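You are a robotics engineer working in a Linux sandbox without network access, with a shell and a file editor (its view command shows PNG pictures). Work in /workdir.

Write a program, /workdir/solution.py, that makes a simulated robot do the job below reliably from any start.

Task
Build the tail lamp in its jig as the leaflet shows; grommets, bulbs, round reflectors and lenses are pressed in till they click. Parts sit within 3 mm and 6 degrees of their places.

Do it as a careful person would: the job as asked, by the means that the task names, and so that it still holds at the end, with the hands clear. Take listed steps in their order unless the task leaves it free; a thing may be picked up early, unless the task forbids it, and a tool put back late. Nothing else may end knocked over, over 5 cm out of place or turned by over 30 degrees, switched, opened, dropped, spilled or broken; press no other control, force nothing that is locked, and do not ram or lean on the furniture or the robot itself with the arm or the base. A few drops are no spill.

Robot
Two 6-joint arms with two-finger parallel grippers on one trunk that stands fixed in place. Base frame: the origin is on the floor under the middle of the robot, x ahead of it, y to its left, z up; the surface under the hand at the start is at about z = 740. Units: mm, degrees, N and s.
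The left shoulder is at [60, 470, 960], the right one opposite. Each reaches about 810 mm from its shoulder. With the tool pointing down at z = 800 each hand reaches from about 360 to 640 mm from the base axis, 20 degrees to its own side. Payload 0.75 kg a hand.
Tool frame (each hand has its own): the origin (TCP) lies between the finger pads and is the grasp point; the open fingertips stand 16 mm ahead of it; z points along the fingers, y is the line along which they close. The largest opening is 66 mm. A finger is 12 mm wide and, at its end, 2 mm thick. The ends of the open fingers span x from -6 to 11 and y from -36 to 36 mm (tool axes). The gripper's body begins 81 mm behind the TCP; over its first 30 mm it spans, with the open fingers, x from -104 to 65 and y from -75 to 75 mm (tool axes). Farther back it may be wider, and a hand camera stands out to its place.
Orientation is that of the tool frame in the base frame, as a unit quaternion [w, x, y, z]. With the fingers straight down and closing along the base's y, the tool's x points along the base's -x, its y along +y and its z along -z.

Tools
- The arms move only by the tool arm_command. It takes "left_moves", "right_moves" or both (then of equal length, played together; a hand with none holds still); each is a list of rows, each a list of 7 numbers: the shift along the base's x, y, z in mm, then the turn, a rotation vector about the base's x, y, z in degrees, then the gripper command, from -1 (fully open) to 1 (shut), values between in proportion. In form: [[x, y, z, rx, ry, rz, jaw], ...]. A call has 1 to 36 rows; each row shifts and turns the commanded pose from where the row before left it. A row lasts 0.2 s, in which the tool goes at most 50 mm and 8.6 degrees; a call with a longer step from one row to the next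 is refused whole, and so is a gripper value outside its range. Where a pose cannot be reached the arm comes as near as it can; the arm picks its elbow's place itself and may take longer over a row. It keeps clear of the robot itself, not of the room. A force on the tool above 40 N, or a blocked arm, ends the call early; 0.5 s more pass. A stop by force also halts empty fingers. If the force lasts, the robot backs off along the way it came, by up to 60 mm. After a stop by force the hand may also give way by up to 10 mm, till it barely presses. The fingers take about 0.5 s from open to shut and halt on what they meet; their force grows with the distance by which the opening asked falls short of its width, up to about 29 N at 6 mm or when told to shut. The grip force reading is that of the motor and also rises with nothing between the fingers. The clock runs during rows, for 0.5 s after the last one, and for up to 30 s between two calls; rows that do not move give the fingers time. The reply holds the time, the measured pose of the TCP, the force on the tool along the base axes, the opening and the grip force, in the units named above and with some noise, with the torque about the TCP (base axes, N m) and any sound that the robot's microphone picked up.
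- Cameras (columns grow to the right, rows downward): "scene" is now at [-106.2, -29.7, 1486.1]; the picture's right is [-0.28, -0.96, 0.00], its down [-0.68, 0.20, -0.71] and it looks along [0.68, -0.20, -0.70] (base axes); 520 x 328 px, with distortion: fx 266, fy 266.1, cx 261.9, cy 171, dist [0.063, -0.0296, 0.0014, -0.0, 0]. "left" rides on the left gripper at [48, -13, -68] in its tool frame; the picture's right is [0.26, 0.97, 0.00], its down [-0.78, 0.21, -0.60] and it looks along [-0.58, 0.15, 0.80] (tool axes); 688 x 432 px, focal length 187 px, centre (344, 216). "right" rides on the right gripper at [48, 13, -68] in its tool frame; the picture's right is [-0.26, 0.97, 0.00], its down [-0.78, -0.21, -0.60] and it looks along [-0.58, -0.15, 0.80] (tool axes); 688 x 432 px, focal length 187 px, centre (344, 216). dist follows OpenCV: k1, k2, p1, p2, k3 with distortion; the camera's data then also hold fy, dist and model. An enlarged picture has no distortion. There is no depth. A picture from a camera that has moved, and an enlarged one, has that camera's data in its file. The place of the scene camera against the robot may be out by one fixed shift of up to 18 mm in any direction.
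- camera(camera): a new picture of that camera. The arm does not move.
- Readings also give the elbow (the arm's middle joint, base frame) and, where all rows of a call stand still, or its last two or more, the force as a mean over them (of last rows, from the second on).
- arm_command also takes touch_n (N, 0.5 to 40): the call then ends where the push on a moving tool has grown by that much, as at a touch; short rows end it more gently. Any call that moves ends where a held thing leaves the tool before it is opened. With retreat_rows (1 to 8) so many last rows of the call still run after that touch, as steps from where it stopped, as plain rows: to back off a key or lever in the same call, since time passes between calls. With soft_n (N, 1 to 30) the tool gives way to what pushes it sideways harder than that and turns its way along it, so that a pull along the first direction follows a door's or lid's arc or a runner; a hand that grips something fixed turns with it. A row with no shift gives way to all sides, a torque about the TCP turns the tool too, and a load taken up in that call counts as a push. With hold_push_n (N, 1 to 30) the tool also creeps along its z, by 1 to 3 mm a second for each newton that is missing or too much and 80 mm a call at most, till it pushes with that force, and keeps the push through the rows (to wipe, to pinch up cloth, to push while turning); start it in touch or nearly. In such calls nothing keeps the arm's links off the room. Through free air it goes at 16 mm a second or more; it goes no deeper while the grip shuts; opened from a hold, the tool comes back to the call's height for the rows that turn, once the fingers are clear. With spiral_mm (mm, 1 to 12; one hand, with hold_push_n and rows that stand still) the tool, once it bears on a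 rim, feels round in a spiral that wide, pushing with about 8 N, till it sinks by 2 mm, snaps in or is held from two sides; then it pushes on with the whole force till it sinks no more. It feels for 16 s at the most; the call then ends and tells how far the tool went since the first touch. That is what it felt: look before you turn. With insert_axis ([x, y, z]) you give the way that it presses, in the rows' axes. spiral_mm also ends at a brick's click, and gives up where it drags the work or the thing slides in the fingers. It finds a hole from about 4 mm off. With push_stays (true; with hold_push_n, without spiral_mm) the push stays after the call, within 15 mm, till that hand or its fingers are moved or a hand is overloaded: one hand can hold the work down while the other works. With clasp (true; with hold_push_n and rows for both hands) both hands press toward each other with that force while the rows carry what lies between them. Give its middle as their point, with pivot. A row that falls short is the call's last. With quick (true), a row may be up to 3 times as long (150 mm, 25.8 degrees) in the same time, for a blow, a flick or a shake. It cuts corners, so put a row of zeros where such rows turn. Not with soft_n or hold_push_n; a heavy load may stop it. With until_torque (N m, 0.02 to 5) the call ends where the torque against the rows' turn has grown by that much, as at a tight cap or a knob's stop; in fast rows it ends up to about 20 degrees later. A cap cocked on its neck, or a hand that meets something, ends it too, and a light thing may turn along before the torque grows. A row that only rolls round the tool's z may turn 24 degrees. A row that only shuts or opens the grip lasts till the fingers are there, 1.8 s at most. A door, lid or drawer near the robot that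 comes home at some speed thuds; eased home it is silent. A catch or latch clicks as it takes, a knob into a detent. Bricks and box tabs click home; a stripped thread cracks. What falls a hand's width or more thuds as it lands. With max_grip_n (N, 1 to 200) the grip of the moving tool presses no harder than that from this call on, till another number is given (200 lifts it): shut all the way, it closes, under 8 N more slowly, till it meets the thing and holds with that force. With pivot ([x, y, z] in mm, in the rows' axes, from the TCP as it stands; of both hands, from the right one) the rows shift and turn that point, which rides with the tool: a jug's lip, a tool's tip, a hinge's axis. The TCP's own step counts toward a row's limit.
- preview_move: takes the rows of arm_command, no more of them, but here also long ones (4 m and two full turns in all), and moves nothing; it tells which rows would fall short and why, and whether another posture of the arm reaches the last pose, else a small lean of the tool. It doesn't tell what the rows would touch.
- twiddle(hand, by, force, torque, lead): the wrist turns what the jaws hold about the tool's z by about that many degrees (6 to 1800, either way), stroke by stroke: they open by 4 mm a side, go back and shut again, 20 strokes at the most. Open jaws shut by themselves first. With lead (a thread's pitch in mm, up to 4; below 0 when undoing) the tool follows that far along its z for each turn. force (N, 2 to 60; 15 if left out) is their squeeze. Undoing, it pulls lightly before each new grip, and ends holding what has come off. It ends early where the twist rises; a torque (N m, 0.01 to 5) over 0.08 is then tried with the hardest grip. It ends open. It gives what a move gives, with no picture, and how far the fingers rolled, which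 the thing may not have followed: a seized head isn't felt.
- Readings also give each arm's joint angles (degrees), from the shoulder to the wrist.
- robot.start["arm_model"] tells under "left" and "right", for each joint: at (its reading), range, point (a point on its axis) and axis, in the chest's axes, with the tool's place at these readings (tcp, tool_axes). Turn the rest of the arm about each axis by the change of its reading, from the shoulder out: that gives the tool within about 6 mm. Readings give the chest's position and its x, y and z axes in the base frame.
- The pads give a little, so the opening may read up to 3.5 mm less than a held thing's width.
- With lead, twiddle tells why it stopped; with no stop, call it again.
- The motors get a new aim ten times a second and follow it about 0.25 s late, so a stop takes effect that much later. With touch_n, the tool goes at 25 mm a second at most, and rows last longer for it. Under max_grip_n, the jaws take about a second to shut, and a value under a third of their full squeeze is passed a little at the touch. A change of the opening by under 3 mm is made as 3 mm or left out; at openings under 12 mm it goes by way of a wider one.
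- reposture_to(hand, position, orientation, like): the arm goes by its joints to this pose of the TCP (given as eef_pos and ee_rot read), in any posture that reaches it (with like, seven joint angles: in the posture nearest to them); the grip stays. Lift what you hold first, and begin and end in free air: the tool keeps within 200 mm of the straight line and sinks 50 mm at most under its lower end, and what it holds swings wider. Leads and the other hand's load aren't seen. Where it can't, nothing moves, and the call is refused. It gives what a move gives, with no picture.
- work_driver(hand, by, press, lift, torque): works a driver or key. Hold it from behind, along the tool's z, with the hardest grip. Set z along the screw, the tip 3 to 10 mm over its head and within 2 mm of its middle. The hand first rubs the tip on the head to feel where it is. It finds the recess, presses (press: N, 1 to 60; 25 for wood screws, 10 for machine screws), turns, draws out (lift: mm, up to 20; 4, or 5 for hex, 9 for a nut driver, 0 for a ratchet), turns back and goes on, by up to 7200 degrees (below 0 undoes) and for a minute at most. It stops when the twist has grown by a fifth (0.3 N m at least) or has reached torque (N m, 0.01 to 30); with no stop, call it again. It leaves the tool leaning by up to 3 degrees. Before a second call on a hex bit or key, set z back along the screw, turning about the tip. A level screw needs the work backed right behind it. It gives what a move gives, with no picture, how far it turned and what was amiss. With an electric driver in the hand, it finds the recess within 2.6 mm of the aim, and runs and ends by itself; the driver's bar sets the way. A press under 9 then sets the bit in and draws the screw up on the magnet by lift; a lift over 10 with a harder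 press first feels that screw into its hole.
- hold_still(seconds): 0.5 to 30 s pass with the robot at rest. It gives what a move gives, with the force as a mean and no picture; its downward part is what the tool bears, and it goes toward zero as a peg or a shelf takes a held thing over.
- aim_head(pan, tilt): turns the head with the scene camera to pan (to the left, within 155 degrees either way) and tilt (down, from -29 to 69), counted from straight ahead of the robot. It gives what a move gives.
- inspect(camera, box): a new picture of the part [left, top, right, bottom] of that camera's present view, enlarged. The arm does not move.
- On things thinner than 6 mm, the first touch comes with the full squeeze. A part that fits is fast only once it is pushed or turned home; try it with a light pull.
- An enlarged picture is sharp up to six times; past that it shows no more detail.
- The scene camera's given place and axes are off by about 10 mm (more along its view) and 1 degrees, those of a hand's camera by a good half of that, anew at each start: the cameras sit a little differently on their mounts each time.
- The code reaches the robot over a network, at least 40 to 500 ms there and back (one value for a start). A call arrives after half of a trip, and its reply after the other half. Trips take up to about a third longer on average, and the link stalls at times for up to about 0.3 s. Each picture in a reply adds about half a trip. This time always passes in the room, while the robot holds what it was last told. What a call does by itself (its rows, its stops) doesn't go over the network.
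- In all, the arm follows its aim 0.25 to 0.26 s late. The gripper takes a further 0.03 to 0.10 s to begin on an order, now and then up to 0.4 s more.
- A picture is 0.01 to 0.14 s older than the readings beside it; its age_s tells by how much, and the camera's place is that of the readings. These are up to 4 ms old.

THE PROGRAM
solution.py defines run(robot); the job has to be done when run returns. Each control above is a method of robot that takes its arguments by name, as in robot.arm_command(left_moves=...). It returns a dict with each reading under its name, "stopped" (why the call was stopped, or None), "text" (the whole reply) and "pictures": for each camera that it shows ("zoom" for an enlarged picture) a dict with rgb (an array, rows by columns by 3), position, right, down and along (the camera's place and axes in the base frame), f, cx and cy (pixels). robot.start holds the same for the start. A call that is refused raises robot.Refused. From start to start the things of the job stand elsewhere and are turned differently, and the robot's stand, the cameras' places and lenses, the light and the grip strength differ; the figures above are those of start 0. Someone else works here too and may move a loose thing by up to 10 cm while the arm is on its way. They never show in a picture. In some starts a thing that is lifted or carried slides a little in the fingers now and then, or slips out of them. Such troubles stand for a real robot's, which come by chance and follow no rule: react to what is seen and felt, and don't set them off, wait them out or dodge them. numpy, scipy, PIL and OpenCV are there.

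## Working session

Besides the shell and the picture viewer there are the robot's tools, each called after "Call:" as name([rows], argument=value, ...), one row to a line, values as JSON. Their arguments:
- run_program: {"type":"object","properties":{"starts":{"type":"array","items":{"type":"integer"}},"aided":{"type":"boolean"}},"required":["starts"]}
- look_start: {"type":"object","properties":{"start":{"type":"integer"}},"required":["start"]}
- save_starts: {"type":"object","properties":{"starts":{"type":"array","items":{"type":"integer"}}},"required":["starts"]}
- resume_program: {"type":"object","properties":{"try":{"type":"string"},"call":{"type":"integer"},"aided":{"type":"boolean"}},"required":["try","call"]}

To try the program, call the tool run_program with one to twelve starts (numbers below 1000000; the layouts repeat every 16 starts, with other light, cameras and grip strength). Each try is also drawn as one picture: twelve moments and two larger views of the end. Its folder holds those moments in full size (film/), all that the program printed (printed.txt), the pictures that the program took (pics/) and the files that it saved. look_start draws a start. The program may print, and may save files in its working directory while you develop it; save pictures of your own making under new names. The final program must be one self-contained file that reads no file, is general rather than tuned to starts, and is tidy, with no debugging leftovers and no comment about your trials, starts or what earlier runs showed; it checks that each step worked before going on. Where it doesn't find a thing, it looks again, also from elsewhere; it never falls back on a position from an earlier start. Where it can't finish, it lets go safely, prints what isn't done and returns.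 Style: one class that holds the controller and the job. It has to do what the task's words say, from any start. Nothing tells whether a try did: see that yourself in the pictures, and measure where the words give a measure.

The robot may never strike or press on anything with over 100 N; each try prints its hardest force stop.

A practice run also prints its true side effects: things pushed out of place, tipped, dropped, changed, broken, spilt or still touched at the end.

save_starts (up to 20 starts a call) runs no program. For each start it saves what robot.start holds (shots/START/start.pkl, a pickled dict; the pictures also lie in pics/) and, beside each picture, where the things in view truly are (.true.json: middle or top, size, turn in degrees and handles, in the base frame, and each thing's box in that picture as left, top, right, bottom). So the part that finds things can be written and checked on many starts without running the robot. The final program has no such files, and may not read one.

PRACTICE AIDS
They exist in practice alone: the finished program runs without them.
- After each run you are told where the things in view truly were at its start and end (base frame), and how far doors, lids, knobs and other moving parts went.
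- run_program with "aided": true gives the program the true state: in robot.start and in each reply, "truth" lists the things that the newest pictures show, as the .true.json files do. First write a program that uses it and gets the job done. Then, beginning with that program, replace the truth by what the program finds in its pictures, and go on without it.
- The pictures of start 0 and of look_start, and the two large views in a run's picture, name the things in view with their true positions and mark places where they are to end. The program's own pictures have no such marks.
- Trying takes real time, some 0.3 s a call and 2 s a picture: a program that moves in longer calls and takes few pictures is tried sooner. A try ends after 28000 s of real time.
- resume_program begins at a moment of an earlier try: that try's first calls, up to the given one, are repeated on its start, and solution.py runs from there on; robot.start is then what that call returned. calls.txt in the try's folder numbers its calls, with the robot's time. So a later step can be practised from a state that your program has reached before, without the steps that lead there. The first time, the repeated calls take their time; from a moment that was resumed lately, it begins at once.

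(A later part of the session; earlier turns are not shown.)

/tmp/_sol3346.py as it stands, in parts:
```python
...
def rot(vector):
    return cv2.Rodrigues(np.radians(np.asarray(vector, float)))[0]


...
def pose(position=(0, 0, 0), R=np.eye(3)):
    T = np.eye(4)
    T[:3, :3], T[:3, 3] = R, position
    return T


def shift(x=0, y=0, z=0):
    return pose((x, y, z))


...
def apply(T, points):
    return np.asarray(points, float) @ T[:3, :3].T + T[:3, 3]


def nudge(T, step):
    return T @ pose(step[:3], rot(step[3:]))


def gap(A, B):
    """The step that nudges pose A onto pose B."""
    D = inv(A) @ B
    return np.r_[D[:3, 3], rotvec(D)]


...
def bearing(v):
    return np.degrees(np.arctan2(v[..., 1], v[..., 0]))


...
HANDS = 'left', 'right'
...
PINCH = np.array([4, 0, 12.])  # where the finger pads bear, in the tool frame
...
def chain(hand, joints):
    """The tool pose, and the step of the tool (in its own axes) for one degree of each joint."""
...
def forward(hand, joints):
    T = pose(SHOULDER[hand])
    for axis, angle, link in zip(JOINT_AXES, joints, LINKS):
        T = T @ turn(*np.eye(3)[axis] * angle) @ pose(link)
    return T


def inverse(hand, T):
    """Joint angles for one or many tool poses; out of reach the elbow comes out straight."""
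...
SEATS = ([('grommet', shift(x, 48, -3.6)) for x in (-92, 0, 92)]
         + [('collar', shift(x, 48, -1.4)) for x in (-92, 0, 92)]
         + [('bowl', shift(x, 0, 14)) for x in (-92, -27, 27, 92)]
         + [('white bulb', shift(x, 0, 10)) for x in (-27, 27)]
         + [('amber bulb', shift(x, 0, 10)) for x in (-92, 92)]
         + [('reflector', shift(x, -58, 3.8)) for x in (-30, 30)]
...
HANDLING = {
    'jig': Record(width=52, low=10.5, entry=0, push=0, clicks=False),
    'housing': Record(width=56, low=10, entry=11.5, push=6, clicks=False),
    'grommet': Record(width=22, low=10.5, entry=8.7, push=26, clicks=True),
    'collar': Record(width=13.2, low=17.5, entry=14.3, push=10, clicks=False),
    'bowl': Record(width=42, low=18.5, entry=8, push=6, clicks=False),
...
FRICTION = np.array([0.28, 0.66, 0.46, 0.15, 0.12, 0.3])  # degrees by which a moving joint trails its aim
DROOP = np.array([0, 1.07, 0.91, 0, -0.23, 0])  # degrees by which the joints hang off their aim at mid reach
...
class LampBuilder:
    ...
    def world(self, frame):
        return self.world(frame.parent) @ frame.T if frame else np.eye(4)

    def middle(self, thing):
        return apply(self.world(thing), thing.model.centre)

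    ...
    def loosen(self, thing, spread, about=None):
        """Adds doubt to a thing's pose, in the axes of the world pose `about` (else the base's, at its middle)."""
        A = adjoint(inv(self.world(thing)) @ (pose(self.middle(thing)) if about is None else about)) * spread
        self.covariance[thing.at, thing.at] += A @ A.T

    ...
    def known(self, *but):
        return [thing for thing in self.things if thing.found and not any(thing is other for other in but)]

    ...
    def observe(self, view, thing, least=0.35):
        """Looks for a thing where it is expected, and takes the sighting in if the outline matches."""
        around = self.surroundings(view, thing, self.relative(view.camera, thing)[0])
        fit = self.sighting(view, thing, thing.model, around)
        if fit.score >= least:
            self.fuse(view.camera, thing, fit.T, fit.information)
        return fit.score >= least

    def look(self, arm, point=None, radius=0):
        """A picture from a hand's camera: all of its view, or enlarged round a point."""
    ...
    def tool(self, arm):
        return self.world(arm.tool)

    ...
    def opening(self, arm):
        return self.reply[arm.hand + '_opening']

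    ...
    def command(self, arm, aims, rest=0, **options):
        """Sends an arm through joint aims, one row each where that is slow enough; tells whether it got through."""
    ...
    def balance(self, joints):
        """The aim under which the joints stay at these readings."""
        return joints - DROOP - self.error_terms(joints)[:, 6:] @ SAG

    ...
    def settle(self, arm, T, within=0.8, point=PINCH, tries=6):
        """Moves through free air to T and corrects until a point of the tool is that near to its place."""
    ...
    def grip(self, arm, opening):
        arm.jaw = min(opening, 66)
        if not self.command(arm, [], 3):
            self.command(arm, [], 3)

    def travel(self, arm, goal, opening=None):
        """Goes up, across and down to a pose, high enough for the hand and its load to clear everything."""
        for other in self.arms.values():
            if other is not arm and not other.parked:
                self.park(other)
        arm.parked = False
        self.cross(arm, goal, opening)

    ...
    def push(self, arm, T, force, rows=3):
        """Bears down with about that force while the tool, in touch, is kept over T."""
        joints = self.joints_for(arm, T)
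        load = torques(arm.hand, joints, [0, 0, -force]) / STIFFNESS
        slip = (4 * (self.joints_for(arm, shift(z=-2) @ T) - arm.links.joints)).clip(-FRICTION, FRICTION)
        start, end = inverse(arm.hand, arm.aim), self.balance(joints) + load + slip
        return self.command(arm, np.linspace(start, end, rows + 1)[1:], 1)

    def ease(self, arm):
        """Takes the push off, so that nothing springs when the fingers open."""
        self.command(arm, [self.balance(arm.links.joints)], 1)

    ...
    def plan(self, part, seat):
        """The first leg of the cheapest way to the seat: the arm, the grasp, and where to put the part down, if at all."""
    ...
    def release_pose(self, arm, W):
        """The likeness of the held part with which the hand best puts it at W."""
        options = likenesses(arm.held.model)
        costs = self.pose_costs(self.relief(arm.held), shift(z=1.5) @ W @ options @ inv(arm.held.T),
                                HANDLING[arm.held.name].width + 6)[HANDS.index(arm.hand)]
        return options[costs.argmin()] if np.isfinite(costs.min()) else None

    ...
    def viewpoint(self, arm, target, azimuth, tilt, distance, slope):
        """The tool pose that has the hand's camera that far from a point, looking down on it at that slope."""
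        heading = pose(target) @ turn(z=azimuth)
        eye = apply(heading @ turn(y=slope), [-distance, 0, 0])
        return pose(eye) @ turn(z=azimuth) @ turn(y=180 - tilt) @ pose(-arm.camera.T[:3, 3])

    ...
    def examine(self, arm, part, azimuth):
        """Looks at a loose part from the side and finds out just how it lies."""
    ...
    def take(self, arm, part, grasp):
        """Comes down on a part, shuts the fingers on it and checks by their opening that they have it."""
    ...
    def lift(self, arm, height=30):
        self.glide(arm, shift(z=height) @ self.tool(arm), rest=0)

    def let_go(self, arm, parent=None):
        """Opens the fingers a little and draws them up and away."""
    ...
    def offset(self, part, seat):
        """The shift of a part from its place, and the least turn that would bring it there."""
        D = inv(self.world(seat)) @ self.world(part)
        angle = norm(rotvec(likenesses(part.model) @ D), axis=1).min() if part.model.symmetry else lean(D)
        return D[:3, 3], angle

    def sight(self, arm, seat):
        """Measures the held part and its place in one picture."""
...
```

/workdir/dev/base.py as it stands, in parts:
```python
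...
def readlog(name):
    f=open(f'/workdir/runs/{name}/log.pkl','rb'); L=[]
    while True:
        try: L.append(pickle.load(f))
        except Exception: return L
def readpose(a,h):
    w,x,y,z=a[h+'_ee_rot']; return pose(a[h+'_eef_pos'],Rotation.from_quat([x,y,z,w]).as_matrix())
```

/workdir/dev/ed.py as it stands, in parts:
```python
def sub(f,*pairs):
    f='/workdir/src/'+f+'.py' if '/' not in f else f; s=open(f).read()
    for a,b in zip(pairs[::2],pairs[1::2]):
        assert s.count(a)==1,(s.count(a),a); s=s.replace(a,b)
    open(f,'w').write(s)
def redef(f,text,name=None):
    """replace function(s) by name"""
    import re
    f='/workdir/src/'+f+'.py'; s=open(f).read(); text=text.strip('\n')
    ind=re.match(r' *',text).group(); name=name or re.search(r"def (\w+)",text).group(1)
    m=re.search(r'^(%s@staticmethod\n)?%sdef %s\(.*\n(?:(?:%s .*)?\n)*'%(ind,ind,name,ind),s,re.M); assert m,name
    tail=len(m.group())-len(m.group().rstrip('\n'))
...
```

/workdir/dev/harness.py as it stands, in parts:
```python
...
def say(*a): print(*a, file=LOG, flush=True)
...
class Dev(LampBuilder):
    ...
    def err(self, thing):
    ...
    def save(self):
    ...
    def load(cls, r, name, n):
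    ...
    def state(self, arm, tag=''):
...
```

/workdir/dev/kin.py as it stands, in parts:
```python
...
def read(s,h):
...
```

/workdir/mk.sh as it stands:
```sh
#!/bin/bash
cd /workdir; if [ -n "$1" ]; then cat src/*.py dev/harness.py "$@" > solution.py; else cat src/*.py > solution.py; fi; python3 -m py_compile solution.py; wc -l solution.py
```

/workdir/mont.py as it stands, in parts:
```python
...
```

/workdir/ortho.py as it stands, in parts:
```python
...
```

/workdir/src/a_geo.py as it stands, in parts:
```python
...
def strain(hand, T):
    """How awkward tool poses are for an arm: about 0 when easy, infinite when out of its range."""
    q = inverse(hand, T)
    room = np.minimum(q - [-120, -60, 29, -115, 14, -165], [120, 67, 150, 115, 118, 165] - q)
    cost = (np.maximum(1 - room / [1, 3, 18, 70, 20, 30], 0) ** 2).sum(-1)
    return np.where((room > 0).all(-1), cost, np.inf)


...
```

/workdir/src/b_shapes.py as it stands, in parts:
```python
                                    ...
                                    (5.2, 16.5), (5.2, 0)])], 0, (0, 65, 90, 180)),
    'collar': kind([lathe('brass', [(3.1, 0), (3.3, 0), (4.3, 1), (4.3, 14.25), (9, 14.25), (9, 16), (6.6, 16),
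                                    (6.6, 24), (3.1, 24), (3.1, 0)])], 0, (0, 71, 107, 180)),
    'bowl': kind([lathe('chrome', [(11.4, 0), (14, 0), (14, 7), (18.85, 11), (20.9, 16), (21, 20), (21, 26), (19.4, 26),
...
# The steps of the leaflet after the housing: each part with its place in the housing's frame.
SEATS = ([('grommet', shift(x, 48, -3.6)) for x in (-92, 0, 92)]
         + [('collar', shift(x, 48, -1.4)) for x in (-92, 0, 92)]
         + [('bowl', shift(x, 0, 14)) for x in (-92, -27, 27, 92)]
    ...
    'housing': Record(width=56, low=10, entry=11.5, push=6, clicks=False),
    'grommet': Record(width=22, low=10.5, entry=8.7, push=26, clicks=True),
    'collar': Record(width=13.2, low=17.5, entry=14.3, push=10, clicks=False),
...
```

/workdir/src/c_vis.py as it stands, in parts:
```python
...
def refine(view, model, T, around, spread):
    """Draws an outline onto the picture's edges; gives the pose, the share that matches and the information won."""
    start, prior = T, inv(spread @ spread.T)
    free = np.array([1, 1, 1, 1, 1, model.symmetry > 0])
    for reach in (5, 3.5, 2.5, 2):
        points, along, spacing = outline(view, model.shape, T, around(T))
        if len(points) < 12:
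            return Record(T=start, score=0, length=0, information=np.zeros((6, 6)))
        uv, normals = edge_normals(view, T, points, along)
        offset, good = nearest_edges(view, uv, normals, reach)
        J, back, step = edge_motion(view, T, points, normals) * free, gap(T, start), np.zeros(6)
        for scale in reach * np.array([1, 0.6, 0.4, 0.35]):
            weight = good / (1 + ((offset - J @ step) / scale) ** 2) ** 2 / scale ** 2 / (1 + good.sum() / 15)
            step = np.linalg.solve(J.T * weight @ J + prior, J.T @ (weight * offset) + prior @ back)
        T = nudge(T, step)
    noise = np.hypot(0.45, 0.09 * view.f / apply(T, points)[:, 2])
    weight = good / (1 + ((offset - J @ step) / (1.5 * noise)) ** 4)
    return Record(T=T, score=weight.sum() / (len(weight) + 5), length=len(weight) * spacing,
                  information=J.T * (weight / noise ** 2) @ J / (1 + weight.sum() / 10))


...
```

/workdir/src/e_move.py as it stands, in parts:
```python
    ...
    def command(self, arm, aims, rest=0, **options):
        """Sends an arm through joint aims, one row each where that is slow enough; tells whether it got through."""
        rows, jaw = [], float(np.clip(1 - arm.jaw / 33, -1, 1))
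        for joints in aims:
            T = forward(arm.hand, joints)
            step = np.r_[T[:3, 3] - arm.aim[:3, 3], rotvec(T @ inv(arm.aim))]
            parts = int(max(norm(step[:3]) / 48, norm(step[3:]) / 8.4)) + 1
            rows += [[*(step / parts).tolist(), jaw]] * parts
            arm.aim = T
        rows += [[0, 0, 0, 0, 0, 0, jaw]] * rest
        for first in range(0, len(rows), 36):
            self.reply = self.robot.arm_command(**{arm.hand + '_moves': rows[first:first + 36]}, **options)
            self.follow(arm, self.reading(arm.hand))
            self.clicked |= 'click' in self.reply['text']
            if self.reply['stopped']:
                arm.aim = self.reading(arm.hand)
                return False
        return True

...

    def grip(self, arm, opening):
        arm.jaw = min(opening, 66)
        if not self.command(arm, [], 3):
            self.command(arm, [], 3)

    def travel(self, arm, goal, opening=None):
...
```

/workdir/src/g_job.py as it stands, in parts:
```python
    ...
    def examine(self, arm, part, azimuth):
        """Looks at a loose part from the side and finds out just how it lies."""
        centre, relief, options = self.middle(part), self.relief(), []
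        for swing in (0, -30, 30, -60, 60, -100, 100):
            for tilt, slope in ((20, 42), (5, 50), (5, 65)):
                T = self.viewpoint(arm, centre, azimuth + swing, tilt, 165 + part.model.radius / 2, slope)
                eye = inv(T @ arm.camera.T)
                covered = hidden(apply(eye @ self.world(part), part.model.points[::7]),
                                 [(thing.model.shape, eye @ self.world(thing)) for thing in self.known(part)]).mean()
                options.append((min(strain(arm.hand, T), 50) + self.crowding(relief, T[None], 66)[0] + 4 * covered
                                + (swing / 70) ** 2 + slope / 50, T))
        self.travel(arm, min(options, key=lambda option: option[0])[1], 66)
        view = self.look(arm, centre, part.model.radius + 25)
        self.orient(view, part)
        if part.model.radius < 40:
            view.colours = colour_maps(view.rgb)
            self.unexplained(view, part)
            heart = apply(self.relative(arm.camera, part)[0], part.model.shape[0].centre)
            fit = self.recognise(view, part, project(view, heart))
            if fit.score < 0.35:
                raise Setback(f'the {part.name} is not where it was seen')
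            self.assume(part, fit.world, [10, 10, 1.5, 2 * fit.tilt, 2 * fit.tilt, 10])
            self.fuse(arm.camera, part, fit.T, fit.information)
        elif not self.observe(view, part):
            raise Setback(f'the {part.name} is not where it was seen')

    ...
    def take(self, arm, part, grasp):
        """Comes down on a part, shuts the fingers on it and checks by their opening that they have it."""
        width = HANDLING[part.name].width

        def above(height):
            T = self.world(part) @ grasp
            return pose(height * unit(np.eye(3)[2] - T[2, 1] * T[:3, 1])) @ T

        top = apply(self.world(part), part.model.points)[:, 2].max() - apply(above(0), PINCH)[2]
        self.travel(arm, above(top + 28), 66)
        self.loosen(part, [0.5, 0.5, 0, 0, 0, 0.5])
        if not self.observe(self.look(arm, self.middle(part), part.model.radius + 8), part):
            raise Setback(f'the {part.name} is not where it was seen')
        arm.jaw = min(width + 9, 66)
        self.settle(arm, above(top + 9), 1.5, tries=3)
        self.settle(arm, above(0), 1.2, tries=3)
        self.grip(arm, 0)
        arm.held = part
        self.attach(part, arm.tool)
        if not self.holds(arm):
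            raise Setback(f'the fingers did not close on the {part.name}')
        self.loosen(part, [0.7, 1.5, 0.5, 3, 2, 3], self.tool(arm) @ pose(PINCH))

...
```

View /workdir/runs/017_start10/film.png

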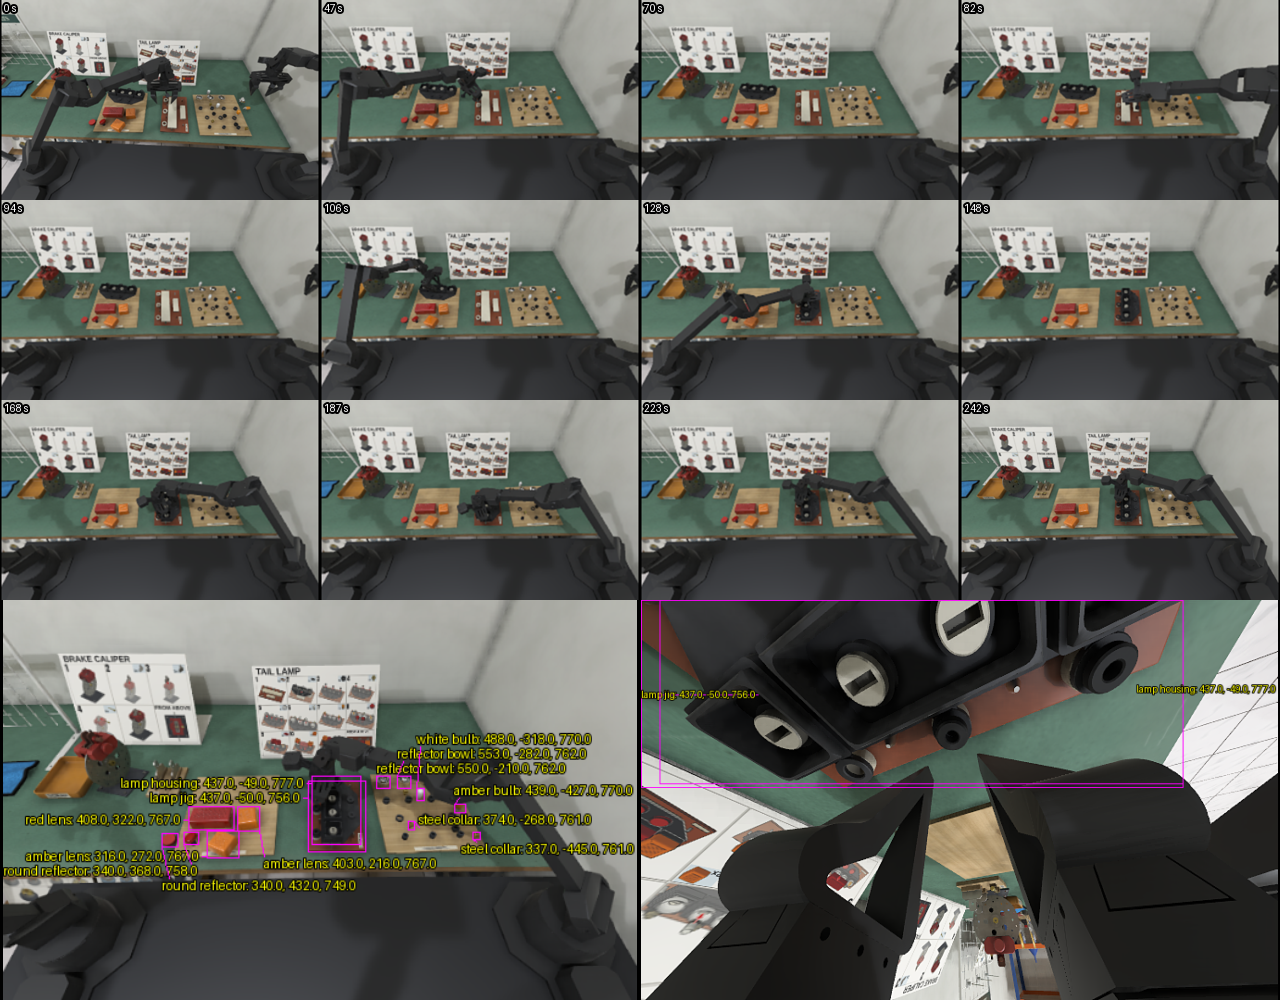

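```bash
cd /workdir
cat > dev/t10.py <<'EOF'
exec(open('dev/base.py').read())
from scipy.optimize import minimize
b=LampBuilder.__new__(LampBuilder)
def seqs():
    for run in ('014_start0','014_start1','015_start2','016_start10'):
        L=readlog(run); L=L[0] if isinstance(L[0],list) else L
        for h in HANDS:
            yield h,inverse(h,readpose(L[0][2],h)),[(np.array(k[h+'_moves']),inverse(h,readpose(a,h))) for name,k,a in L if name=='arm_command' and h+'_moves' in k]
S=list(seqs())
def unbal(a):
    q=a+DROOP
    for _ in range(2): q=q+(a-b.balance(q))
    return q
def sim(mode,gain,F=FRICTION,thr=.1,out=None):
    E=[];N=[]
    for h,q,calls in S:
        aim=forward(h,b.balance(q)); P=np.diag([1.,1,1,.5,.5,.5])**2
        for rows,qn in calls:
            p=q.copy(); last=q.copy(); s=np.zeros(6)
            for k,r in enumerate(rows):
                aim=pose(aim[:3,3]+r[:3],rot(r[3:6])@aim[:3,:3])
                if k<len(rows)-8 and k%3: continue
                a=unbal(inverse(h,aim)); pn=p.clip(a-F,a+F); d=np.sign(pn-p)*(abs(pn-p)>1e-6); turned=(d*s<0); last=np.where(turned,p,last); s=np.where(d!=0,d,s); p=pn
            E.append(apply(forward(h,qn),PINCH)-apply(forward(h,p),PINCH)); E[-1]=rot([0,0,-qn[0]])@E[-1]; N.append(norm(qn-q))
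            qa=inverse(h,aim); lead=qa-b.balance(qn); m=qn-last; w=np.clip((abs(m)-thr*.5)/thr,0,1)
            exp=w*np.sign(m)*F+(1-w)*lead.clip(-F,F)
            if out is not None: out.append((lead,m,N[-1]))
            if mode=='joint': aim=forward(h,qa+gain*(exp-lead))
            elif mode=='cart': aim=nudge(aim,gain*gap(forward(h,p),forward(h,qn)))
            elif mode=='kf':
                P=P+np.diag([gain[0]]*3+[gain[1]]*3)**2
                H=inv(chain(h,qa)[1]); sig=np.where((w>.5)|(abs(lead)>F),gain[2]*np.array([.5,1.3,1.3,1,1,1]),gain[3]*F+.1)
                K=P@H.T@inv(H@P@H.T+np.diag(sig**2)); aim=nudge(aim,K@(exp-lead)); P=P-K@H@P
            q=qn
    E=np.array(E); N=np.array(N)
    return 'small %s big %s'%(np.sqrt((E[N<3]**2).mean(0)),np.sqrt((E[N>=3]**2).mean(0)))
if __name__=='__main__':
    for g in (.2,.4,.7): print('cart',g,sim('cart',g))
    for g in (.15,.3,.5,.7,1): print('joint',g,sim('joint',g))
    for g in ((.5,.25,.15,1),(.5,.25,.3,2),(.2,.1,.2,2),(.3,.25,.15,3),(.5,.1,.15,3)): print('kf',g,sim('kf',g))
EOF
python3 dev/t10.py
```

```text
cart 0.2 small [0.75 0.52 0.98] big [1.   1.26 1.93]
cart 0.4 small [0.74 0.53 0.95] big [1.04 1.32 2.01]
cart 0.7 small [0.79 0.58 1.01] big [1.15 1.42 2.14]
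joint 0.15 small [0.75 0.53 1.  ] big [0.98 1.25 1.95]
joint 0.3 small [0.76 0.54 0.96] big [1.01 1.31 2.03]
joint 0.5 small [0.79 0.56 0.99] big [1.09 1.39 2.13]
joint 0.7 small [0.83 0.61 1.05] big [1.17 1.47 2.22]
joint 1 small [0.92 0.71 1.17] big [1.34 1.58 2.43]
kf (0.5, 0.25, 0.15, 1) small [0.8  0.61 1.01] big [1.06 1.41 2.  ]
kf (0.5, 0.25, 0.3, 2) small [0.76 0.58 1.  ] big [0.98 1.34 1.92]
kf (0.2, 0.1, 0.2, 2) small [0.74 0.56 1.  ] big [0.99 1.29 1.87]
kf (0.3, 0.25, 0.15, 3) small [0.79 0.6  1.01] big [1.04 1.35 1.93]
kf (0.5, 0.1, 0.15, 3) small [0.79 0.59 1.  ] big [1.06 1.42 1.98]
```

```bash
cd /workdir && python3 - <<'EOF'
exec(open('dev/ed.py').read())
sub('e_move',"self.clicked |= 'click' in self.reply['text']","self.clicked |= any(sound in str(self.reply.get('heard')) for sound in ('click', 'snap'))",
'''    def grip(self, arm, opening):
        arm.jaw = min(opening, 66)
        if not self.command(arm, [], 3):
            self.command(arm, [], 3)
''','''    def grip(self, arm, opening, force=200):
        arm.jaw = min(opening, 66)
        if not self.command(arm, [], 3, max_grip_n=force):
            self.command(arm, [], 3)
''')
sub('g_job',"self.grip(arm, 0)","self.grip(arm, 0, 8 if part.name == 'grommet' else 200)")
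sub('b_shapes',"shift(x, 48, -3.6)","shift(x, 48, -1)","shift(x, 48, -1.4)","shift(x, 48, 1.2)","low=10.5, entry=8.7","low=11.5, entry=6.2")
sub('a_geo',"[1, 3, 18, 70, 20, 30]","[1, 3, 30, 70, 20, 30]")
EOF
cat > dev/x3.py <<'EOF'
def ins(b,arm,seat,mode='pos'):
    part,how=arm.held,HANDLING[seat.name]
    like=b.release_pose(arm,b.world(seat))
    over=lambda h: shift(z=h)@b.world(seat)@like@inv(part.T)
    z=lambda: b.offset(part,seat)[0][2]
    def rep(t):
        d,a=b.offset(part,seat); say('  ',t,b.robot.n,'off',np.round(d,1),'ang %.1f'%a,'F',np.array(b.reply[arm.hand+'_ft_force']).round(),'op',b.opening(arm),'C'*b.clicked)
    b.clicked=False
    b.travel(arm,over(how.entry+25)); b.sight(arm,seat)
    b.settle(arm,over(how.entry+6),1.5,point=part.T[:3,3]); b.sight(arm,seat); rep('low'); b.save()
    for k in range(6):
        b.settle(arm,over(how.entry+3),1,point=part.T[:3,3],tries=3); rep('hover')
        b.push(arm,over(how.entry-1),3); rep('p3')
        for j in range(2):
            b.push(arm,over(z()),5); rep('p5')
            if z()<how.entry-3: break
        if z()<how.entry-3: break
    for F in (8,12,16,20,24,28):
        if F>how.push+4 or b.clicked: break
        b.push(arm,over(z()),F); rep('F%d'%F)
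    b.ease(arm); b.sight(arm,seat); rep('seen')
    b.let_go(arm,seat.parent); part.seat=seat; seat.part=part
    v=b.look(arm,b.middle(part),part.model.radius+30); b.observe(v,seat.parent); b.observe(v,part); rep('end'); say(b.err(part)); b.save()
def nxt(b,seat):
    p=min((b.plan(x,seat) for x in b.known() if x.name==seat.name and not x.seat),key=lambda p:p.cost); say('PLAN',seat.name,p.cost,p.arm.hand,p.stop is not None)
    T=b.world(p.part)@p.grasp; b.examine(p.arm,p.part,bearing(T[:,1])-90); say(b.err(p.part)); p=b.plan(p.part,seat); say('PLAN',p.cost,p.arm.hand,p.stop is not None)
    b.take(p.arm,p.part,p.grasp); b.state(p.arm,'took'); b.lift(p.arm); return p
EOF
cat > dev/x4.py <<'EOF'
def main(r):
    b=Dev.load(r,'017_start10',139); arm=b.arms['right']
    for s,(n,T) in zip(b.seats[1:],SEATS): s.T=T
    g=b.seats[1].part
    T=pose(apply(b.world(g),[0,0,16.5]),b.tool(arm)[:3,:3])@shift(-4,0,-16)
    b.travel(arm,shift(z=12)@T,13); b.settle(arm,shift(z=4)@T,1); b.state(arm,'hover')
    for F in (4,10,15,20,25,30,34):
        b.push(arm,T,F); b.state(arm,'F%d %s'%(F,gap(T,b.tool(arm))))
    b.ease(arm); b.lift(arm,40)
    for k in (1,2):
        b.travel(arm,b.viewpoint(arm,b.middle(b.seats[k].part),-20,10,170,35),66); v=b.look(arm,b.middle(b.seats[k].part),30); b.observe(v,b.housing); b.loosen(b.seats[k].part,[1,1,1,2,2,0]); b.observe(v,b.seats[k].part); say(b.offset(b.seats[k].part,b.seats[k]))
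    b.save()
    for k in (5,8):
        s=b.seats[k]; p=nxt(b,s); ins(b,p.arm,s)
EOF
./mk.sh dev/x3.py dev/x4.py
```

```text
1407 solution.py
```

Call:
resume_program(try="017_start10", call=139, aided=true)

```text
start 10: the program ran to its end; ended at 341 s after 69 calls; force stops 0; side effects: none; picture: runs/018_start10/film.png
truly, at the start (base frame, mm): lamp jig middle [437.0, -50.0, 756.0], turned -1.0 degrees; lamp housing middle [564.0, 281.0, 764.0], turned -97.0 degrees; reflector bowl middle [550.0, -210.0, 762.0], turned -88.0 degrees; reflector bowl middle [553.0, -282.0, 762.0], turned -88.0 degrees; reflector bowl middle [555.0, -354.0, 762.0], turned -88.0 degrees; reflector bowl middle [549.0, -485.0, 758.0], turned -172.0 degrees; steel collar middle [374.0, -268.0, 761.0], turned 81.0 degrees; steel collar middle [337.0, -445.0, 761.0], turned -156.0 degrees; amber bulb middle [439.0, -427.0, 770.0], turned -160.0 degrees; white bulb middle [612.0, -282.0, 761.0], turned -75.0 degrees; white bulb middle [488.0, -318.0, 770.0], turned -25.0 degrees; amber bulb middle [494.0, -502.0, 750.0], turned 10.0 degrees; amber lens middle [403.0, 216.0, 767.0], turned -170.0 degrees; red lens middle [408.0, 322.0, 767.0], turned -89.0 degrees; amber lens middle [316.0, 272.0, 767.0], turned -114.0 degrees; round reflector middle [340.0, 368.0, 758.0], turned 55.0 degrees
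truly, at the end (base frame, mm): lamp jig middle [437.0, -50.0, 756.0], turned -1.0 degrees; lamp housing middle [437.0, -49.0, 777.0], turned -1.0 degrees; reflector bowl middle [410.0, -39.0, 789.0], turned 40.0 degrees; reflector bowl middle [553.0, -282.0, 762.0], turned -88.0 degrees; reflector bowl middle [555.0, -354.0, 762.0], turned -88.0 degrees; reflector bowl middle [549.0, -485.0, 758.0], turned -172.0 degrees; steel collar middle [374.0, -268.0, 761.0], turned 81.0 degrees; steel collar middle [437.0, 9.0, 775.0], turned 130.0 degrees; steel collar middle [337.0, -445.0, 761.0], turned -156.0 degrees; amber bulb middle [439.0, -427.0, 770.0], turned -160.0 degrees; white bulb middle [612.0, -282.0, 761.0], turned -75.0 degrees; white bulb middle [488.0, -318.0, 770.0], turned -25.0 degrees; amber bulb middle [494.0, -502.0, 750.0], turned 10.0 degrees; amber lens middle [403.0, 216.0, 767.0], turned -170.0 degrees; red lens middle [408.0, 322.0, 767.0], turned -89.0 degrees; amber lens middle [316.0, 272.0, 767.0], turned -114.0 degrees
```

```bash
cd /workdir && cat > lg.sh <<'EOF'
#!/bin/bash
# compact log
sed -E 's/ sd \[.*//; s/ +/ /g; s/\[ /[/g; s/ \]/]/g' /workdir/runs/$1*/dbg.txt | cut -c1-${2:-150}
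EOF
chmod +x lg.sh; ./lg.sh 018 | grep -v "see.*housing"; cd runs/018_start10/o; ../../../mont.py /workdir/v/a.png 3 0.8 $(ls *.jpg | grep -v "survey\|housing\|tray" | head -15)
```

```text
 hover 143 pinch [345.4 12.6 785.7] F [-1.6, -3.8, -0.9] open 12.8 0.1
 F4 [-1. 0.2 -1.9 -0.1 -0.2 0.] 144 pinch [345.8 12.9 783.4] F [-0.8, -0.8, 7.0] open 13.0 0.1
 F10 [-0.5 0.4 -1.5 0.2 0. 0.] 145 pinch [345.7 12.5 782.8] F [-0.8, -2.3, 11.4] open 13.0 0.0
 F15 [-0.5 0.5 -1.2 0.2 0. -0.1] 146 pinch [345.6 12.6 782.5] F [1.1, 4.3, 15.9] open 13.0 0.1
 F20 [-0.3 0.6 -1.1 0.2 0.3 -0.3] 147 pinch [345.5 12.4 782.4] F [1.3, 4.2, 20.4] open 13.0 0.0
 F25 [-0.1 0.7 -1. 0.3 0.3 -0.4] 148 pinch [345.4 12.3 782.3] F [0.5, 4.0, 23.1] open 13.0 0.1
 F30 [0. 0.9 -1.1 0.4 0.4 -0.5] 149 pinch [345.2 12.1 782.3] F [1.8, 6.2, 26.6] open 13.0 0.1
 !! 150 None ['heard: snap']
 F34 [0.2 1. -1. 0.5 0.6 -0.9] 150 pinch [345.2 12. 782.2] F [1.9, 6.3, 30.0] open 13.0 0.0
 see 154 grommet sc 0.66 innov [-0.9 0.3 -1.2 0.5 0.8 0.8]
(array([-0.6, 0.3, -0.1]), np.float64(0.1871975241914718))
 see 156 grommet sc 0.69 innov [0.1 0.5 -0.7 0.5 0.4 2.4]
(array([-0.1, 0.1, -0.4]), np.float64(0.1365808861361158))
STATE 156 t=268
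PLAN collar 0.34064361830463424 right False
 see 158 bulb tray sc 0.68 innov [0.2 2. 1.7 -0.2 0.4 -0.5]
 rec 158 collar sc 0.74 m 1.03 lean 0 moved [-0.6 0.5 0.2]
collar est-true [1. 1. -3.1] yaw -1.8/119.0 tilt 0.3/0
PLAN 0.34514651938819063 right False
 see 160 collar sc 0.82 innov [2.2 2.8 -0.8 0.3 0.1 2.6]
 took 163 pinch [506.6 -276.2 770.] F [-2.2, -0.7, 3.3] open 11.5 32.8
 see 166 collar sc 0.82 innov [0.2 -0.3 1. -0.1 0.3 4.7]
 see 169 collar sc 0.79 innov [-0.1 0. 0. -0. 0.4 5.7]
 low 169 off [-0.2 -0.1 19.3] ang 0.6 F [-4. -4. 1.] op 11.5 
STATE 169 t=290
 hover 171 off [-0.3 -0.5 17.5] ang 0.3 F [-6. -7. 1.] op 11.3 
 p3 172 off [-0.2 -0.2 11.6] ang 0.3 F [-1. -0. 4.] op 11.3 
 p5 173 off [-0.2 -0.1 10.1] ang 0.1 F [5. 6. 2.] op 11.3 
 F8 174 off [-0.1 -0.4 6.8] ang 0.1 F [-0. -2. 5.] op 11.5 
 F12 175 off [-0.1 -0.4 1.2] ang 0.2 F [1. 3. 7.] op 11.3 
 see 177 collar sc 0.75 innov [0.7 0.5 0. 1.1 -1.7 4.4]
 seen 177 off [1.1 1.3 -1.9] ang 1.4 F [4. 5. -2.] op 11.3 
 see 181 collar sc 0.73 innov [-0.6 -0.2 -2.3 -1.1 1.5 -4.8]
 end 181 off [0.5 0.8 -2.3] ang 0.1 F [0. 1. -4.] op 19.4 
collar est-true [2.4 4.5 -3.4] yaw 9.5/130.0 tilt 0.2/0
STATE 181 t=304
PLAN bowl 0.207911545556598 right False
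 see 183 bulb tray sc 0.67 innov [-0.8 0.4 1.5 -0.2 0.7 -0.2]
 rec 183 bowl sc 0.81 m 1.02 lean 0 moved [0.1 -0.5 -0.2]
bowl est-true [2. 3.1 -0.8] yaw 1.9/-88.0 tilt 0.4/0
PLAN 0.207995260228466 right False
 see 185 bowl sc 0.88 innov [-0.2 -0.5 -0.5 -0.1 -0.2 1.4]
 took 189 pinch [552.6 -206.3 772.4] F [2.8, 1.4, 4.5] open 40.3 32.6
 see 192 bowl sc 0.75 innov [0.3 0.8 1.1 -0.1 -0.1 -3.8]
 see 196 bowl sc 0.76 innov [-0.1 0.1 0.1 0.1 0.1 3.7]
 low 196 off [-0.8 -0.2 11.6] ang 0.4 F [4. 3. 0.] op 40.3 
STATE 196 t=327
 hover 199 off [0. 0.1 11.2] ang 0.1 F [1. 1. 2.] op 40.3 
 p3 200 off [-0.4 -1.4 3.1] ang 0.2 F [-3. -3. 1.] op 40.3 
 p5 201 off [-0.2 -1.2 1.7] ang 0.5 F [-6. -6. 5.] op 40.3 
 F8 202 off [0.6 -0.7 1.4] ang 0.2 F [4. 5. 9.] op 40.3 
 see 204 bowl sc 0.78 innov [0.2 -0. 0. -0.1 -0.5 5.2]
 seen 204 off [-0. 0.1 0.1] ang 0.2 F [-3. -2. 1.] op 40.3 
 see 208 bowl sc 0.77 innov [0.8 -0.4 -1.5 0.1 0.2 -3.6]
 end 208 off [0.2 0.3 0.2] ang 0.2 F [-1. -0. -2.] op 48.2 
bowl est-true [1.6 4.2 -1.] yaw 129.8/40.0 tilt 0.1/0
STATE 208 t=341
(1730, 1650, 3)
```

View /workdir/v/a.png

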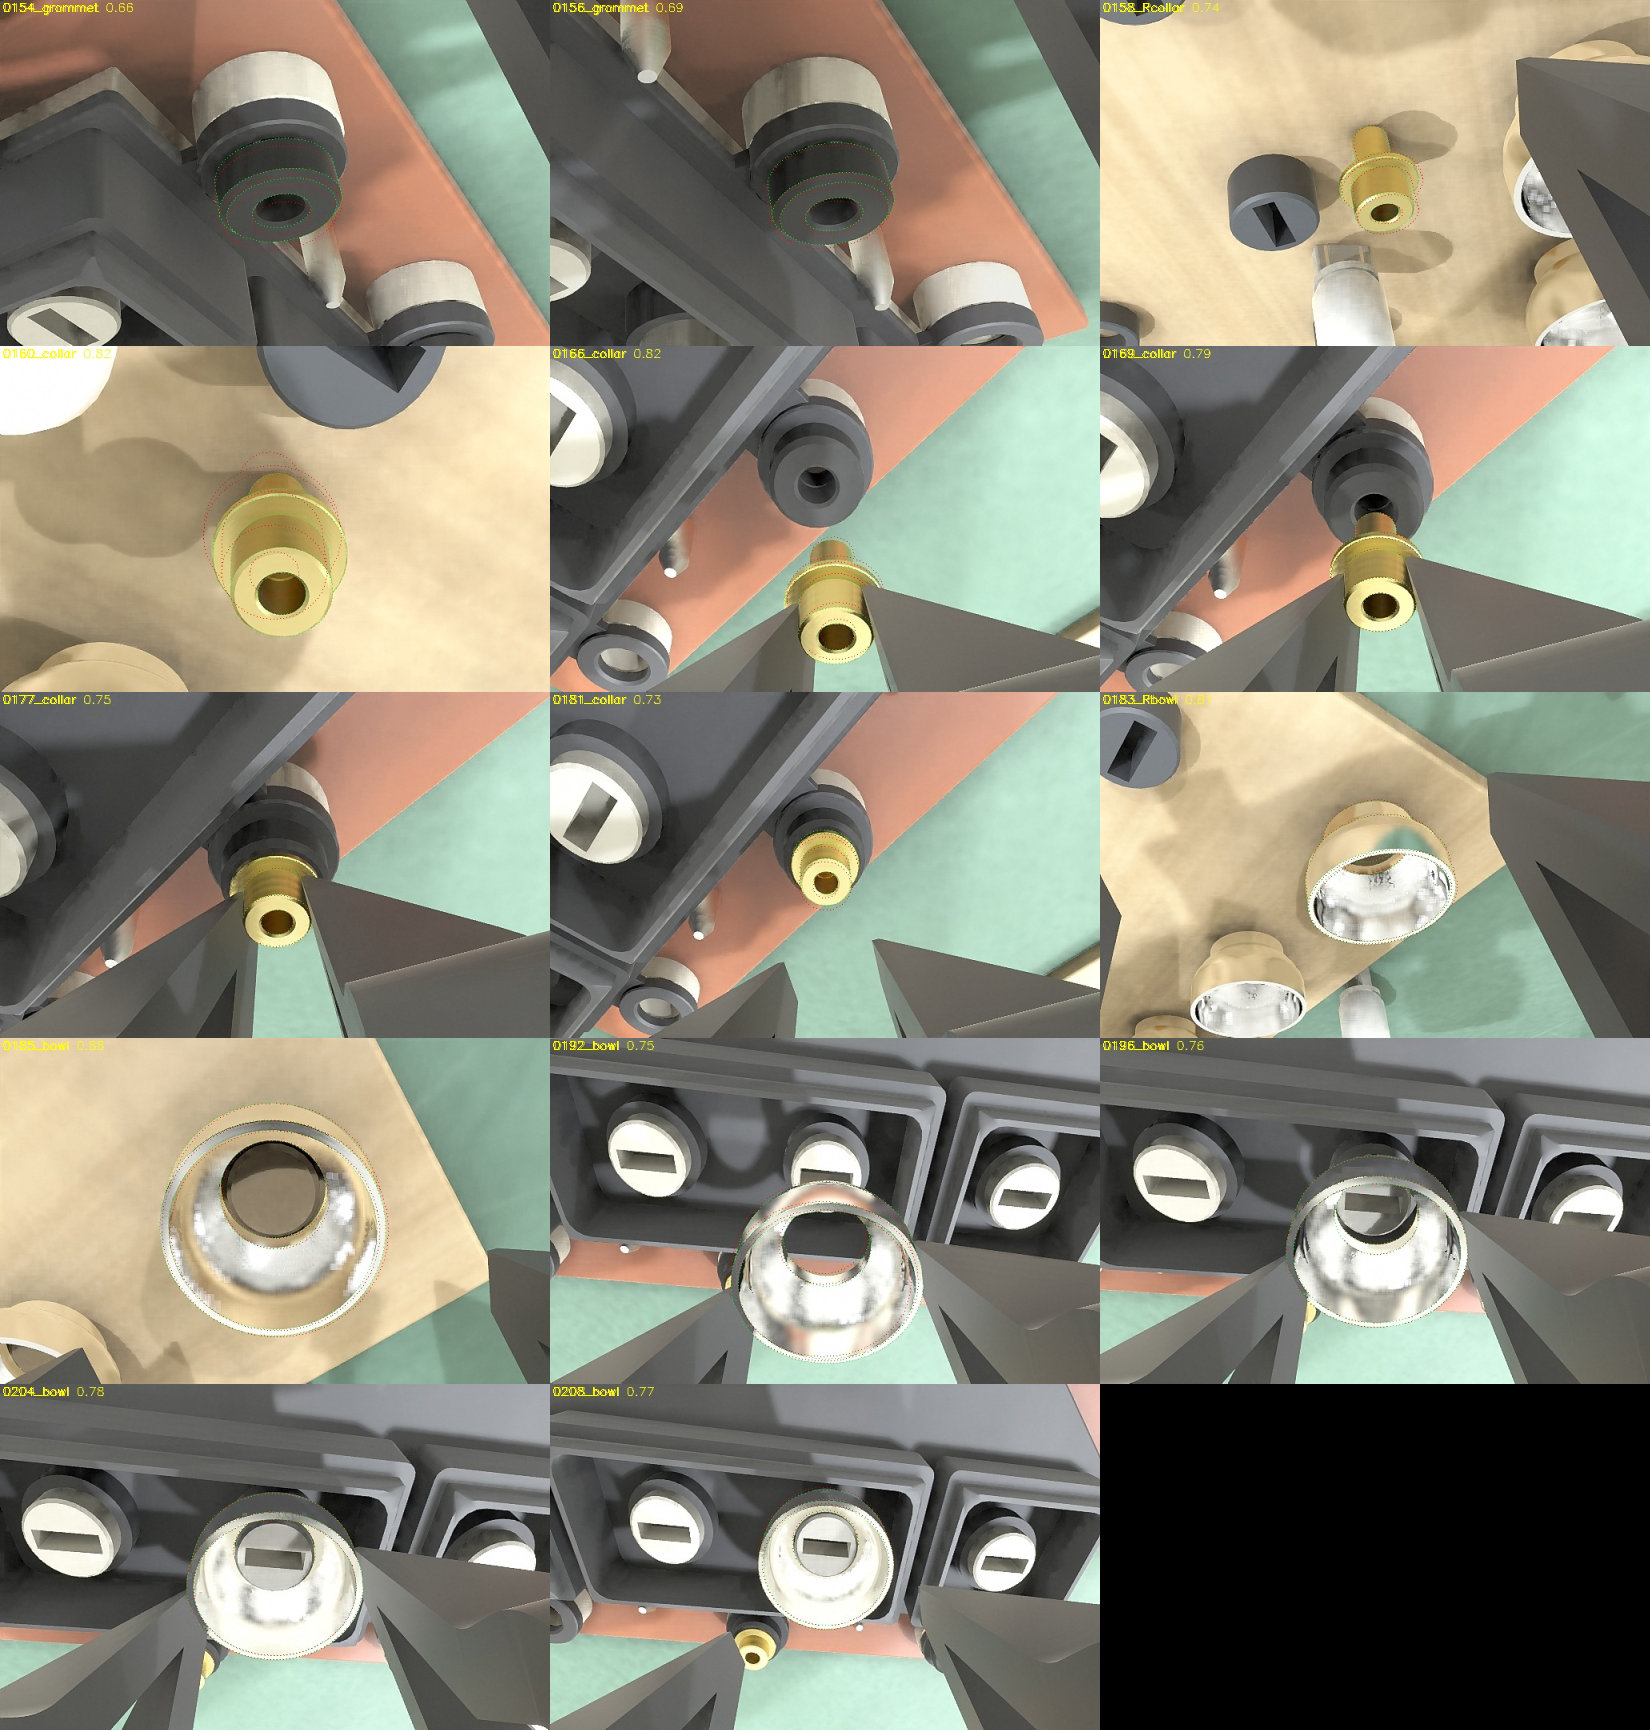

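```bash
cd /workdir && python3 - <<'EOF'
exec(open('dev/ed.py').read())
sub('b_shapes','''[(3.1, 0), (3.3, 0), (4.3, 1), (4.3, 14.25), (9, 14.25), (9, 16), (6.6, 16),
                                    (6.6, 24), (3.1, 24), (3.1, 0)]''','''[(3, 0), (3.2, 0), (4.2, 1), (4.2, 14.2), (8.85, 14.2), (8.85, 16), (6.5, 16),
                                    (6.5, 23.8), (3, 23.8), (3, 0)]''')
sub('c_vis','''    return Record(T=T, score=weight.sum() / (len(weight) + 5), length=len(weight) * spacing,
                  information=J.T * (weight / noise ** 2) @ J / (1 + weight.sum() / 10))
''','''    information = J.T * (weight / noise ** 2) @ J / (1 + weight.sum() / 10)
    doubt = np.r_[points.mean(0) - inv(T)[:3, 3], 0, 0, 0] * 0.15 / norm(points.std(0))  # size tells distance poorly
    information -= np.outer(information @ doubt, information @ doubt) / (1 + doubt @ information @ doubt)
    return Record(T=T, score=weight.sum() / (len(weight) + 5), length=len(weight) * spacing, information=information)
''')
sub('g_job',"[10, 10, 1.5, 2","[10, 10, 0.6, 2")
EOF
cat > dev/x4.py <<'EOF'
def main(r):
    b=Dev.load(r,'018_start10',208); arm=b.arms['right']
    for k in (11,15,18,17):
        s=b.seats[k]; p=nxt(b,s); ins(b,p.arm,s)
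EOF
./mk.sh dev/x3.py dev/x4.py
```

```text
1399 solution.py
```

Call:
resume_program(try="018_start10", call=208, aided=true)

```text
start 10: the program ran to its end; ended at 568 s after 152 calls; force stops 0; side effects: none; picture: runs/019_start10/film.png
truly, at the start (base frame, mm): lamp jig middle [437.0, -50.0, 756.0], turned -1.0 degrees; lamp housing middle [564.0, 281.0, 764.0], turned -97.0 degrees; reflector bowl middle [550.0, -210.0, 762.0], turned -88.0 degrees; reflector bowl middle [553.0, -282.0, 762.0], turned -88.0 degrees; reflector bowl middle [555.0, -354.0, 762.0], turned -88.0 degrees; reflector bowl middle [549.0, -485.0, 758.0], turned -172.0 degrees; steel collar middle [374.0, -268.0, 761.0], turned 81.0 degrees; steel collar middle [337.0, -445.0, 761.0], turned -156.0 degrees; amber bulb middle [439.0, -427.0, 770.0], turned -160.0 degrees; white bulb middle [612.0, -282.0, 761.0], turned -75.0 degrees; white bulb middle [488.0, -318.0, 770.0], turned -25.0 degrees; amber bulb middle [494.0, -502.0, 750.0], turned 10.0 degrees; amber lens middle [403.0, 216.0, 767.0], turned -170.0 degrees; red lens middle [408.0, 322.0, 767.0], turned -89.0 degrees; amber lens middle [316.0, 272.0, 767.0], turned -114.0 degrees; round reflector middle [340.0, 368.0, 758.0], turned 55.0 degrees
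truly, at the end (base frame, mm): lamp jig middle [437.0, -50.0, 756.0], turned -1.0 degrees; lamp housing middle [436.0, -49.0, 777.0], turned -1.0 degrees; reflector bowl middle [553.0, -282.0, 762.0], turned -88.0 degrees; reflector bowl middle [555.0, -354.0, 762.0], turned -88.0 degrees; reflector bowl middle [549.0, -485.0, 758.0], turned -172.0 degrees; steel collar middle [374.0, -268.0, 761.0], turned 81.0 degrees; steel collar middle [437.0, 9.0, 775.0], turned 130.0 degrees; steel collar middle [337.0, -445.0, 761.0], turned -156.0 degrees; amber bulb middle [439.0, -427.0, 770.0], turned -160.0 degrees; white bulb middle [612.0, -282.0, 761.0], turned -75.0 degrees; amber bulb middle [494.0, -502.0, 750.0], turned 10.0 degrees; amber lens middle [345.0, -38.0, 803.0], turned 180.0 degrees; red lens middle [437.0, -39.0, 803.0], turned 0.0 degrees; amber lens middle [316.0, 272.0, 767.0], turned -114.0 degrees; round reflector middle [340.0, 368.0, 758.0], turned 55.0 degrees; round reflector middle [410.0, -89.0, 782.0], turned 90.0 degrees
```

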